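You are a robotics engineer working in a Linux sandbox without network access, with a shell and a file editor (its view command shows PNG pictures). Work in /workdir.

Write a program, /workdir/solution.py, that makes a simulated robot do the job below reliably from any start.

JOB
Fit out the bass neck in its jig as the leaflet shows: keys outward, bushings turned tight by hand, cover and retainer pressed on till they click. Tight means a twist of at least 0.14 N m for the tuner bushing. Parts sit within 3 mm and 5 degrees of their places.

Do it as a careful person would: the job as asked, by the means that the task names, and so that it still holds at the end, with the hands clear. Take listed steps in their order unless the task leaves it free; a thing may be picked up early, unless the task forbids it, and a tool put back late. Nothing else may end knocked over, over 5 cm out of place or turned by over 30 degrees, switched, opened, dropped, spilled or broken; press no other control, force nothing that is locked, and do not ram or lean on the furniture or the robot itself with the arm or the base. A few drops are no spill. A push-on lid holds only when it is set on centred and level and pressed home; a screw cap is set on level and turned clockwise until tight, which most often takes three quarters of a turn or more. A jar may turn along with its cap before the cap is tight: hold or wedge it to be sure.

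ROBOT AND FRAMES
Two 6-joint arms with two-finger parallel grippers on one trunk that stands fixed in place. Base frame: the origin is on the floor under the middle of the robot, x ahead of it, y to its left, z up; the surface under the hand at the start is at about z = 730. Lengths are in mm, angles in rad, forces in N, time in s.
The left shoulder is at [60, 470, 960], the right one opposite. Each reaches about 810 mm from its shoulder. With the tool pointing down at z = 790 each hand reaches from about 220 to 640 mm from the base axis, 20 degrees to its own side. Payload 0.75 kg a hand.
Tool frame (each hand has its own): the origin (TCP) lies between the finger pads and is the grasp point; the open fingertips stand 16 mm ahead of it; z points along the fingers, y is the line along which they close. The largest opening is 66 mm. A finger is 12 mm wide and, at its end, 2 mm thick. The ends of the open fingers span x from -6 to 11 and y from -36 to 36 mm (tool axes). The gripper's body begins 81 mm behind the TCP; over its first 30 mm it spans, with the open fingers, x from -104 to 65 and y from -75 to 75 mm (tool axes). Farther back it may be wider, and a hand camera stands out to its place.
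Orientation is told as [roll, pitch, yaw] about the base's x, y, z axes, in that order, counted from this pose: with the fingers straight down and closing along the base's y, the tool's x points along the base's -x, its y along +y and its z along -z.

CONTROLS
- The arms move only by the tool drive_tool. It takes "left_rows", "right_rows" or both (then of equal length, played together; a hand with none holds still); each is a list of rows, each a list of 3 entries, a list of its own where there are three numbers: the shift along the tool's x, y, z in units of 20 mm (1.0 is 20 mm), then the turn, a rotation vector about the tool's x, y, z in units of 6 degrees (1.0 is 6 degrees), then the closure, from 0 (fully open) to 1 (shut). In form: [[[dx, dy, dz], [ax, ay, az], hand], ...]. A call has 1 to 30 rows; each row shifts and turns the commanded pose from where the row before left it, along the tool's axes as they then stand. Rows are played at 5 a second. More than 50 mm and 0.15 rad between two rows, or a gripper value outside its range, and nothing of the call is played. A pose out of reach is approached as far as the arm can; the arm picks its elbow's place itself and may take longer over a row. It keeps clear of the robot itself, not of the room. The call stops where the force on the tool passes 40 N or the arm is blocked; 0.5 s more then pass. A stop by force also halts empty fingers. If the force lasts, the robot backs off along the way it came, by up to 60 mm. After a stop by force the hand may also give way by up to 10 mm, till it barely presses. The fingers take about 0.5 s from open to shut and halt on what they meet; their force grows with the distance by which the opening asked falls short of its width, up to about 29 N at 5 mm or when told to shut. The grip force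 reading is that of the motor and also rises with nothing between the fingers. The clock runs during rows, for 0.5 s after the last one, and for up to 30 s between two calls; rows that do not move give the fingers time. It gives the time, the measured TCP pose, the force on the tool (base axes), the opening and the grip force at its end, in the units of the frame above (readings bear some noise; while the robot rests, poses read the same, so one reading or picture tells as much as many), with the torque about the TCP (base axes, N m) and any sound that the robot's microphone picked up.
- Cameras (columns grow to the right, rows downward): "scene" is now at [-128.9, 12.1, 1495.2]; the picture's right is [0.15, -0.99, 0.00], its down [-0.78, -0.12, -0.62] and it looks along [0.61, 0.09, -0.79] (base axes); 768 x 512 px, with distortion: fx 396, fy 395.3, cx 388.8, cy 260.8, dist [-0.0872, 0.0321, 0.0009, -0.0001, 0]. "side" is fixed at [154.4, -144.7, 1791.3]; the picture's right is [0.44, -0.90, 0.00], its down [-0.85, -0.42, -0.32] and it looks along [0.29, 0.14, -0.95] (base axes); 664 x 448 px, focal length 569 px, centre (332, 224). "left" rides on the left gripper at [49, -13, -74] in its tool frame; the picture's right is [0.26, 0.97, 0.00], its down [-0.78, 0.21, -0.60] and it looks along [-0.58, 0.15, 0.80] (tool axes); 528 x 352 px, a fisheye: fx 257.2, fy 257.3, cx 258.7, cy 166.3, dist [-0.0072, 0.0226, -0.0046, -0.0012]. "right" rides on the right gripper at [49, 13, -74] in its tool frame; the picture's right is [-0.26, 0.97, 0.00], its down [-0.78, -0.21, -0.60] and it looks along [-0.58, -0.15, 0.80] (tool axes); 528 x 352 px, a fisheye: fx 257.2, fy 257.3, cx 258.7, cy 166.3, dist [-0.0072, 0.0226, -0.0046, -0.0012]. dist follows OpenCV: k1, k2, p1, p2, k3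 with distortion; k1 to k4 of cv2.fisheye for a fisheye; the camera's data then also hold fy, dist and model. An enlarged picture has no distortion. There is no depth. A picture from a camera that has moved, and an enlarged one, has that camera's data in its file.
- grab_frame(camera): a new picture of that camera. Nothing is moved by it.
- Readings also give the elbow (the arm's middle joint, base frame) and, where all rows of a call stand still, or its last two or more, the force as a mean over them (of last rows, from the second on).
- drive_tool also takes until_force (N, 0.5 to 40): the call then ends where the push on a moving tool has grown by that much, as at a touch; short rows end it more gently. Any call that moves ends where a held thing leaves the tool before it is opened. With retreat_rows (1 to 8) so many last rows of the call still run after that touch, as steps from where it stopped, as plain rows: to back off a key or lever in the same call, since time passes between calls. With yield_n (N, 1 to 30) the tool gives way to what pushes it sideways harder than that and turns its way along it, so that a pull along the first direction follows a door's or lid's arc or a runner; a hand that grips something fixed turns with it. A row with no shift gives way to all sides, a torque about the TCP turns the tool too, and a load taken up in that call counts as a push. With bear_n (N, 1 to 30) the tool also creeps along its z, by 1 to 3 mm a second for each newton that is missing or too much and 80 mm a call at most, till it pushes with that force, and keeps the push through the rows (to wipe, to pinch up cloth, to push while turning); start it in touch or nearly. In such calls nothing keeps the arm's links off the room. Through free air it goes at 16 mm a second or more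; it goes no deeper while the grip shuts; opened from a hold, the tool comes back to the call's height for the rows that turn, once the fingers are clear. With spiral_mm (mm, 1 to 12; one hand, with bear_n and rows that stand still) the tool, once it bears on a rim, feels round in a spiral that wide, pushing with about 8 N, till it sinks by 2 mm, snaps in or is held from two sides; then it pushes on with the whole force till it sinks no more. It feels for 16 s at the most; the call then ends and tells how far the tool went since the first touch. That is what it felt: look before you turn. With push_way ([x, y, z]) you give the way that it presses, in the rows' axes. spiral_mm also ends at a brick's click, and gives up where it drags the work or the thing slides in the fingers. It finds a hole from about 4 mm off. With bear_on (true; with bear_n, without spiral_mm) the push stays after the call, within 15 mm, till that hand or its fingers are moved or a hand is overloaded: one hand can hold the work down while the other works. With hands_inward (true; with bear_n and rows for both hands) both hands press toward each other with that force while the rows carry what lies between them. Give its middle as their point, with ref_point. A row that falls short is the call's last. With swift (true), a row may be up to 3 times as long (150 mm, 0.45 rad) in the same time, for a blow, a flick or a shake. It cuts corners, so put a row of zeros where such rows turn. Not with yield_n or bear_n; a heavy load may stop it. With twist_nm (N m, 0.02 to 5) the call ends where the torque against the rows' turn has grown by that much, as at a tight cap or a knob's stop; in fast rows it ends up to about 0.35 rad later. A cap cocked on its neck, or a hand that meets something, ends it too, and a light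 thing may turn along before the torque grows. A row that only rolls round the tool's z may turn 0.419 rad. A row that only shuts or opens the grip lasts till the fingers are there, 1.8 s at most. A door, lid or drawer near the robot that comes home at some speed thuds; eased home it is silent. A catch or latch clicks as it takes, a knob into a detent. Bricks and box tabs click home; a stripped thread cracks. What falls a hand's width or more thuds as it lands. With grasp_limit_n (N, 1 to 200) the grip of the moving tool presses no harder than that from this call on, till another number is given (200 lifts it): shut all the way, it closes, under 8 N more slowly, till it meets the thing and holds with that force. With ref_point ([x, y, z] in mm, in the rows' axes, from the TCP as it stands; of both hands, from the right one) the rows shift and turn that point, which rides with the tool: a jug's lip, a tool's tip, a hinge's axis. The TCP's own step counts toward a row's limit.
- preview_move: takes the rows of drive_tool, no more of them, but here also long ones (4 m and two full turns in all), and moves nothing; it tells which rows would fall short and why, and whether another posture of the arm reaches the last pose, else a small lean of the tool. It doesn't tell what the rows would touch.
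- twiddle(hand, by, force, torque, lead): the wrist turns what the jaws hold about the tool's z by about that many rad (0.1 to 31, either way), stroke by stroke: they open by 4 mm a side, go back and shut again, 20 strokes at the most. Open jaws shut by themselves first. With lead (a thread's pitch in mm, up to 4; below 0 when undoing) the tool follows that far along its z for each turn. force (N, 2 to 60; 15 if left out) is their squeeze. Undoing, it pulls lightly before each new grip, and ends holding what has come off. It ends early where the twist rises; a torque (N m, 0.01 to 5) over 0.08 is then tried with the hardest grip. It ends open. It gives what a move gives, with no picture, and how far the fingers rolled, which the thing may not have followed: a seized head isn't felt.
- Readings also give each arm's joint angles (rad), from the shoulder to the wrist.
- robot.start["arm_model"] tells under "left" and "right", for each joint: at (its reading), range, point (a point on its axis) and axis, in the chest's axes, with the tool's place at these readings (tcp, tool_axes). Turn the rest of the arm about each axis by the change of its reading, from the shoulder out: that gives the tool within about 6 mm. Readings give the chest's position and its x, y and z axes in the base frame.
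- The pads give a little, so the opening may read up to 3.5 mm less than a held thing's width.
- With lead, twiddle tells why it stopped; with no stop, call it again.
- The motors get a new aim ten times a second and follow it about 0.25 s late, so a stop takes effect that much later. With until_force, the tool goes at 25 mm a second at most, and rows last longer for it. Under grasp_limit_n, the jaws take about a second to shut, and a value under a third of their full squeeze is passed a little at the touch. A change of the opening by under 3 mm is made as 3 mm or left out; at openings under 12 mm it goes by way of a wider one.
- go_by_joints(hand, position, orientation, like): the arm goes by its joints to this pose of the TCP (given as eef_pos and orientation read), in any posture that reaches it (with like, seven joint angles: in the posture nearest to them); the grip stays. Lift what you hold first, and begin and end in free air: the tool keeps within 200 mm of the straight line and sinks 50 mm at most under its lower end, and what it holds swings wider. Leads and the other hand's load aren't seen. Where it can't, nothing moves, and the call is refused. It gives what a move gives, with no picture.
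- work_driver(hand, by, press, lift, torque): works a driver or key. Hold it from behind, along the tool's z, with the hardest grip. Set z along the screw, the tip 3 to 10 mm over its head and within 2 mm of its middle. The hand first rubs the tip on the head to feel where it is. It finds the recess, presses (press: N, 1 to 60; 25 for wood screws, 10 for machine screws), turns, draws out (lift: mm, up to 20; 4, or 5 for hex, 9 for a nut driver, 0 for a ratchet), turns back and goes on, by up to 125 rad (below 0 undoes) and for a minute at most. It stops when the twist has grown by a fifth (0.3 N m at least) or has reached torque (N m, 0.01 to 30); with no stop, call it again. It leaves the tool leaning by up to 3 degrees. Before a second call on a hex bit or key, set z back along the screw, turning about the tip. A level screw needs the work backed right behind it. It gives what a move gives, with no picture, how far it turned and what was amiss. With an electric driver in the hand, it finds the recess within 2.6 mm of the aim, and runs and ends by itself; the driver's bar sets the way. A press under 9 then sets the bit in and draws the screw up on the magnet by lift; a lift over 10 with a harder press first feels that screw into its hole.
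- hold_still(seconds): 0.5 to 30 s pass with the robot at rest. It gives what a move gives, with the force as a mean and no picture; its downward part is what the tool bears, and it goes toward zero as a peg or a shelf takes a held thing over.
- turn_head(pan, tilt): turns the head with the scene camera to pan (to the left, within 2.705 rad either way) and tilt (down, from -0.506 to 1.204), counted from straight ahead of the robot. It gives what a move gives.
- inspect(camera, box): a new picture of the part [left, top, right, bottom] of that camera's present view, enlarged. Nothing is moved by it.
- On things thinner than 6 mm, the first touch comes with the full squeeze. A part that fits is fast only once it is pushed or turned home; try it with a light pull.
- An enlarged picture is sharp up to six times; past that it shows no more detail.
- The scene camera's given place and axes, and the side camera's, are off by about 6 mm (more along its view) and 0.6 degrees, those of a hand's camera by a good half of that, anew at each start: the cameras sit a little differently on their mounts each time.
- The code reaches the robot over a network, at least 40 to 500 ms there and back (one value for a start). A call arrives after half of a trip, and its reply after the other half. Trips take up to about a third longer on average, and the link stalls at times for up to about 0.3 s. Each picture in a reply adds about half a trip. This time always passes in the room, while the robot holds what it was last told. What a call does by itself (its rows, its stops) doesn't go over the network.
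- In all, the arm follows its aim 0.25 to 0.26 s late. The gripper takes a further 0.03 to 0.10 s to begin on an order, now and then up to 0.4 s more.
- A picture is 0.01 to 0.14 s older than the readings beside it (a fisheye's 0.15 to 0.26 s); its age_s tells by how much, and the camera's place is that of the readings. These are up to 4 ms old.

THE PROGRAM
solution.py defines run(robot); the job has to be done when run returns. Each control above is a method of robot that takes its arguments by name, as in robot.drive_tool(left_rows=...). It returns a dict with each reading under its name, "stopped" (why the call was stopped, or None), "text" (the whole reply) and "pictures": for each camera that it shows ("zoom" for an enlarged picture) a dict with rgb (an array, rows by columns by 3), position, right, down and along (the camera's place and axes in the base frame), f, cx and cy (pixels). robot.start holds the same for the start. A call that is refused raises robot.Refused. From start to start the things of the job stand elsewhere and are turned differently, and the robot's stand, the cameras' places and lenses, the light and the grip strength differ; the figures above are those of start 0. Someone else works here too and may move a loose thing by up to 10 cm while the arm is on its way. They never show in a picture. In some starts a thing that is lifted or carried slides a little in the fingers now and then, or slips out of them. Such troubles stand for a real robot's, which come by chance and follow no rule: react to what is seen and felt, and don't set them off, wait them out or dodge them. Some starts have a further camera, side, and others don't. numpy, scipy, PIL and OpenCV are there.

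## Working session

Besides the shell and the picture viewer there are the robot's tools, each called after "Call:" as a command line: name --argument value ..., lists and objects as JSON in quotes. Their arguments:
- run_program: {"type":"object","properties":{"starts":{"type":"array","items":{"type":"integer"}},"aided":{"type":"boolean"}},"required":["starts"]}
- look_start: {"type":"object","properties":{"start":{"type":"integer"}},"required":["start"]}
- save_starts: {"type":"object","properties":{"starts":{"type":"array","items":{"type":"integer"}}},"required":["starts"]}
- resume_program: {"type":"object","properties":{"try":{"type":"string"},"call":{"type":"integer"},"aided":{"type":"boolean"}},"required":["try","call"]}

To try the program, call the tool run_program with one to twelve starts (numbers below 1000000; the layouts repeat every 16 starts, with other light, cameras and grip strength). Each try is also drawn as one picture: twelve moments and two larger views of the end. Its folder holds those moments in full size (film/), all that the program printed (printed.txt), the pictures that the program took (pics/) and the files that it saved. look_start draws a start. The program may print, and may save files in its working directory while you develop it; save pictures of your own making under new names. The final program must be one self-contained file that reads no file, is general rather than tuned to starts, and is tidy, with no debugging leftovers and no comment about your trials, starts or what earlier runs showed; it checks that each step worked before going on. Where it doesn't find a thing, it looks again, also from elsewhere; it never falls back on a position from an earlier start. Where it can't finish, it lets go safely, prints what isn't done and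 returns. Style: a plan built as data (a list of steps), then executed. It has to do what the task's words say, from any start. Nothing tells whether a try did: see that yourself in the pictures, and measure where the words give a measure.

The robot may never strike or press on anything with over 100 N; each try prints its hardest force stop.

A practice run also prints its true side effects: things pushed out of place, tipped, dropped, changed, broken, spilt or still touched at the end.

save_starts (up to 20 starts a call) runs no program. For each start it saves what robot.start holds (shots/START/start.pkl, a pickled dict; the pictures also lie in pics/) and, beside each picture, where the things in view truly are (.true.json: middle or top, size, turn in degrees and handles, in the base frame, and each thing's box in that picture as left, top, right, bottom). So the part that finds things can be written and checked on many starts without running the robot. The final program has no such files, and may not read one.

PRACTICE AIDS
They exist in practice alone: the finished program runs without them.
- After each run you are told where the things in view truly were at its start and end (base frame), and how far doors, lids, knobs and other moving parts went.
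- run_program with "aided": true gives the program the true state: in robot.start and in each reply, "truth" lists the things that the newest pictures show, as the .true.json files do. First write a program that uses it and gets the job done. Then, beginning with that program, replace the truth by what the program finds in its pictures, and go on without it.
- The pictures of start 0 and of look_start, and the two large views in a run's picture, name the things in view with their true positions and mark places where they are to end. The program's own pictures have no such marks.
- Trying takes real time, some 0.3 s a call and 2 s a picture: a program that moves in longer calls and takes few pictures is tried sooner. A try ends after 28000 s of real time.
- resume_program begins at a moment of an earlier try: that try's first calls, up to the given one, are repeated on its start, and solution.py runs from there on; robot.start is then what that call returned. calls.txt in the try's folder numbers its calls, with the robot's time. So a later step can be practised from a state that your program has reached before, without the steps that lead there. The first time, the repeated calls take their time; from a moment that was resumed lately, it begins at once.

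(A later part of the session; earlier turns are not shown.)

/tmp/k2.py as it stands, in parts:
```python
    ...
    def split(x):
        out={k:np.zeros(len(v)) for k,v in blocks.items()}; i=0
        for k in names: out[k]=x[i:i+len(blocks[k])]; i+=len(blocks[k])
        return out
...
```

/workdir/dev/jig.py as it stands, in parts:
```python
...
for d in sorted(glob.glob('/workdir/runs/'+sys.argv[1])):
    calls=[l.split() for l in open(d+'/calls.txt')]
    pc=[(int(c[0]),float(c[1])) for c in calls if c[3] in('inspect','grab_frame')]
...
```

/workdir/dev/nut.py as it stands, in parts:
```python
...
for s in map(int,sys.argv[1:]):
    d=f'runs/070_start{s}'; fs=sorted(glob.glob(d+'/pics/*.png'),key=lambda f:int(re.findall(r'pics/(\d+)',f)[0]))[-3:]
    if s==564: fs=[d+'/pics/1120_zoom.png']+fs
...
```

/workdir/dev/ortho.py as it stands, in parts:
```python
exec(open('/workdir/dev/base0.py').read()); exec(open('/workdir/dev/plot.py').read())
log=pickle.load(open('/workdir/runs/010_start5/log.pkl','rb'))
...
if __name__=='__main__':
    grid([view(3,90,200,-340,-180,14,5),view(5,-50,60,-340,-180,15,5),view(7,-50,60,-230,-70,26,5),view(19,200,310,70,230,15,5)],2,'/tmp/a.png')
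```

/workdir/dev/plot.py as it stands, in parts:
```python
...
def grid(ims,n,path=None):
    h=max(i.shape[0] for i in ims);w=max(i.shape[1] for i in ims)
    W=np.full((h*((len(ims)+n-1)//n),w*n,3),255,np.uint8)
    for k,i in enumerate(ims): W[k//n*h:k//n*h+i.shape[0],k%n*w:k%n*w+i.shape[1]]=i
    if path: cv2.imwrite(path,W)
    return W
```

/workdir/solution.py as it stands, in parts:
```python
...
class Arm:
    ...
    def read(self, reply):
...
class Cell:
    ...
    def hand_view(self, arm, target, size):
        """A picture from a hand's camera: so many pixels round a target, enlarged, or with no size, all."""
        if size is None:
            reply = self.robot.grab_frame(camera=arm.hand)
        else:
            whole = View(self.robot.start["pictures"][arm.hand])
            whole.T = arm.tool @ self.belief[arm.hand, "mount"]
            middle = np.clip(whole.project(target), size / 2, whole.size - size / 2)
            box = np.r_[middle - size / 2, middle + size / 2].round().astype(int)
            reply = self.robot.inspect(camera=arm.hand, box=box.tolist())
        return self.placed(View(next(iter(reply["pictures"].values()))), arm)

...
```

```bash
cd /workdir; cp backup/src_070/*.py src/; dev/final; cmp solution.py runs/070_start575/solution.py && echo "solution.py is the version of run 070"; grep -cE "Proxy|checkpoint|pickle|open\(|truth" solution.py; python - <<'E'
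import glob,cv2,re,numpy as np
exec(open('/workdir/dev/plot.py').read())
ims=[]
for d in sorted(glob.glob('runs/070_*')):
    calls=[l.split() for l in open(d+'/calls.txt')]; pc=[int(c[0]) for c in calls if c[3] in('inspect','grab_frame')]
    fs=sorted([f for f in glob.glob(d+'/pics/*.png') if '/000_' not in f],key=lambda f:int(re.findall(r'pics/(\d+)',f)[0]))
    k=max(i for i in range(1,len(pc)) if pc[i]-pc[i-1]>25)
    im=cv2.resize(cv2.imread(fs[k]),(440,440),interpolation=cv2.INTER_AREA); cv2.putText(im,f'{d[-3:]} call {pc[k]}',(3,16),0,.6,(0,255,255),2); ims.append(im)
grid(ims,4,'/tmp/a.png')
E
grep -n "0\.1[0-9]\|0\.2[0-9]\|TIGHT" src/l_spanner.py | head
```

```text
solution.py is the version of run 070
0
6:SNUG, FIRM, TIGHT = 0.13, 0.19, 0.245
22:            for steps, extra in ((18, 0), (12, 0.15), (6, 0.7)) if self.tilt == 0 else ((12, 0.45), (6, 0.7)):
79:        turns = np.linspace(0, angle, int(abs(angle) / 0.14) + 2)[1:]
85:        return len(twists) > 2 and np.mean(twists[-3:]) > TIGHT or len(twists) > 1 and prised and np.mean(twists[-2:]) > FIRM
125:                    for heading in np.linspace(reached, self.start, int((self.start - reached) / 0.14) + 2)[1:]]
```

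View /tmp/a.png

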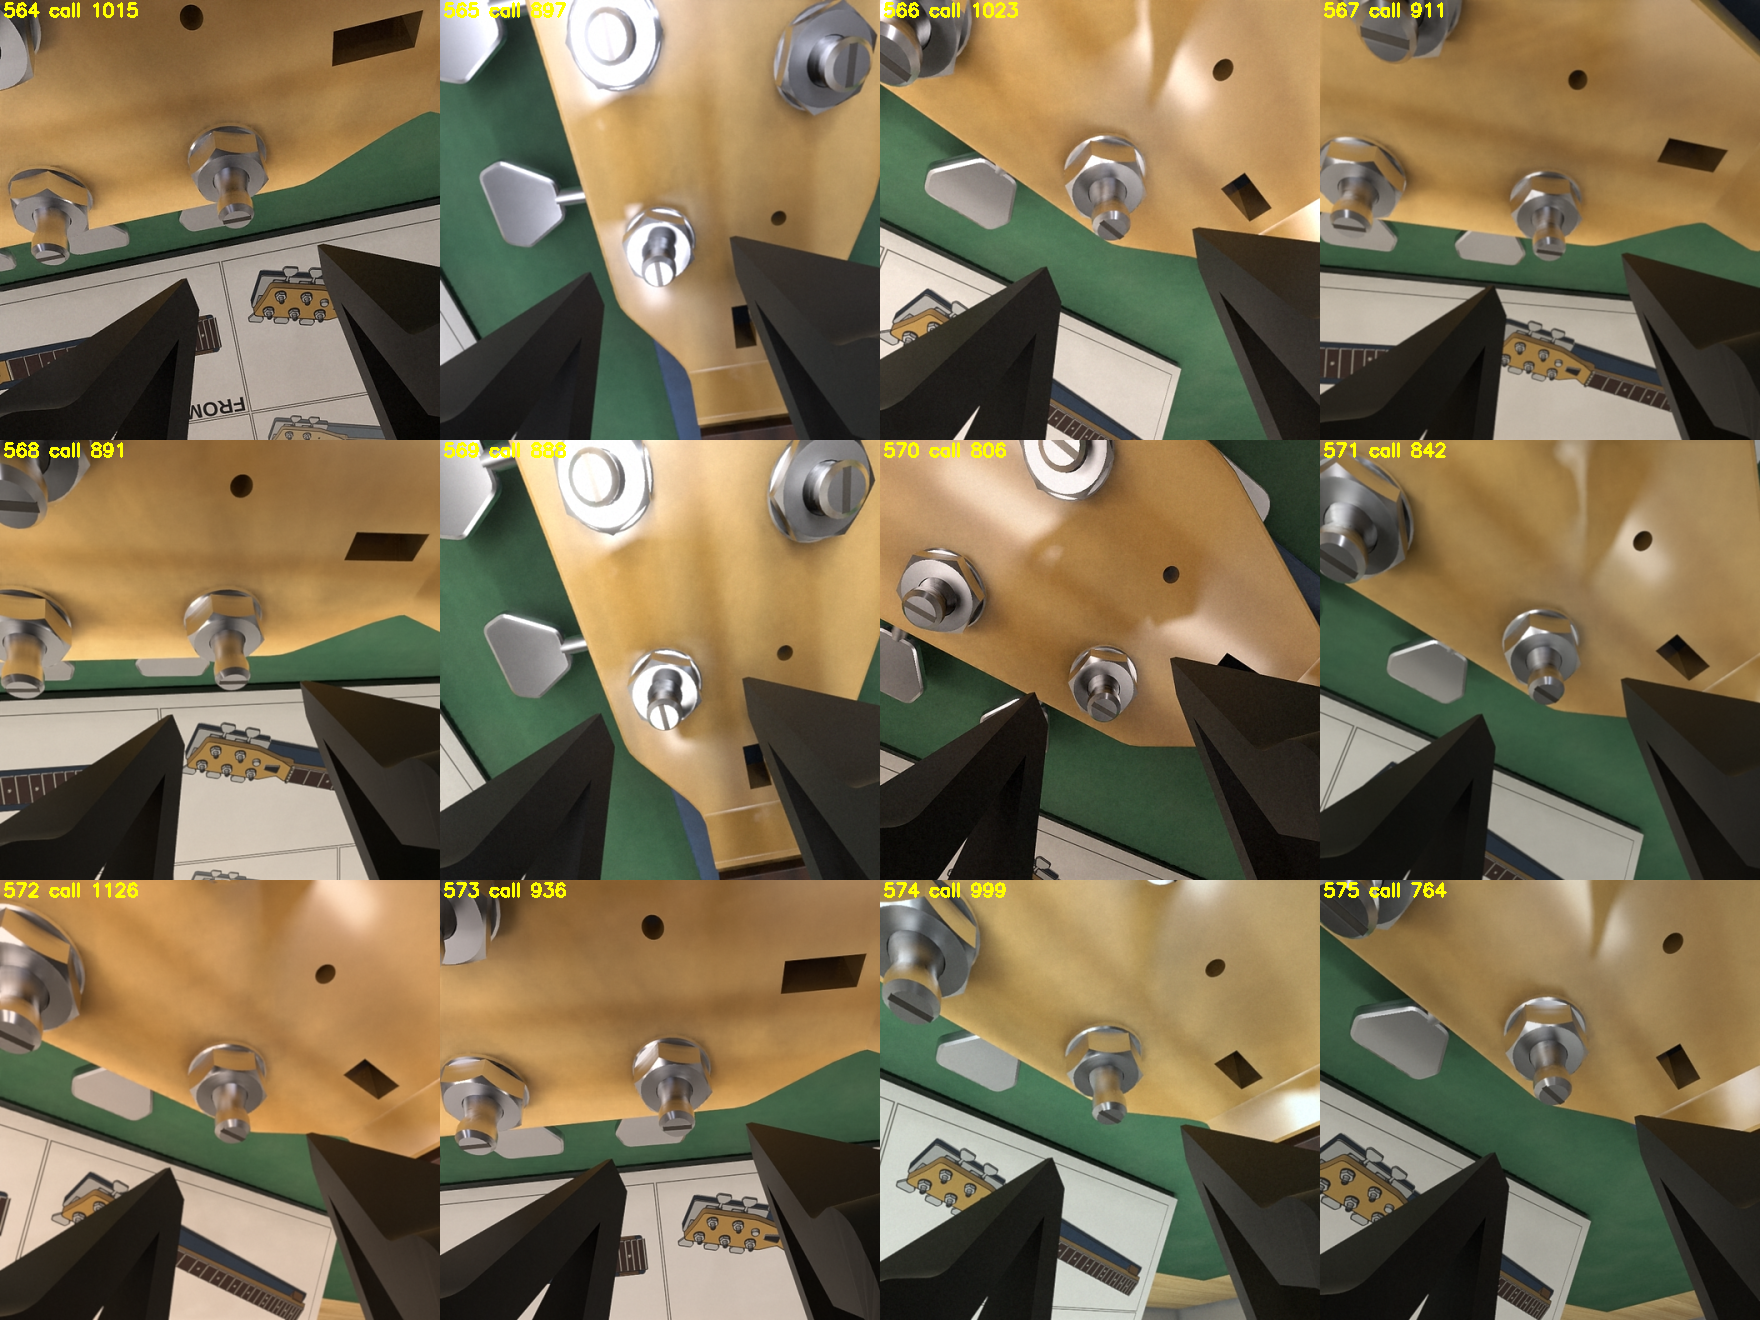

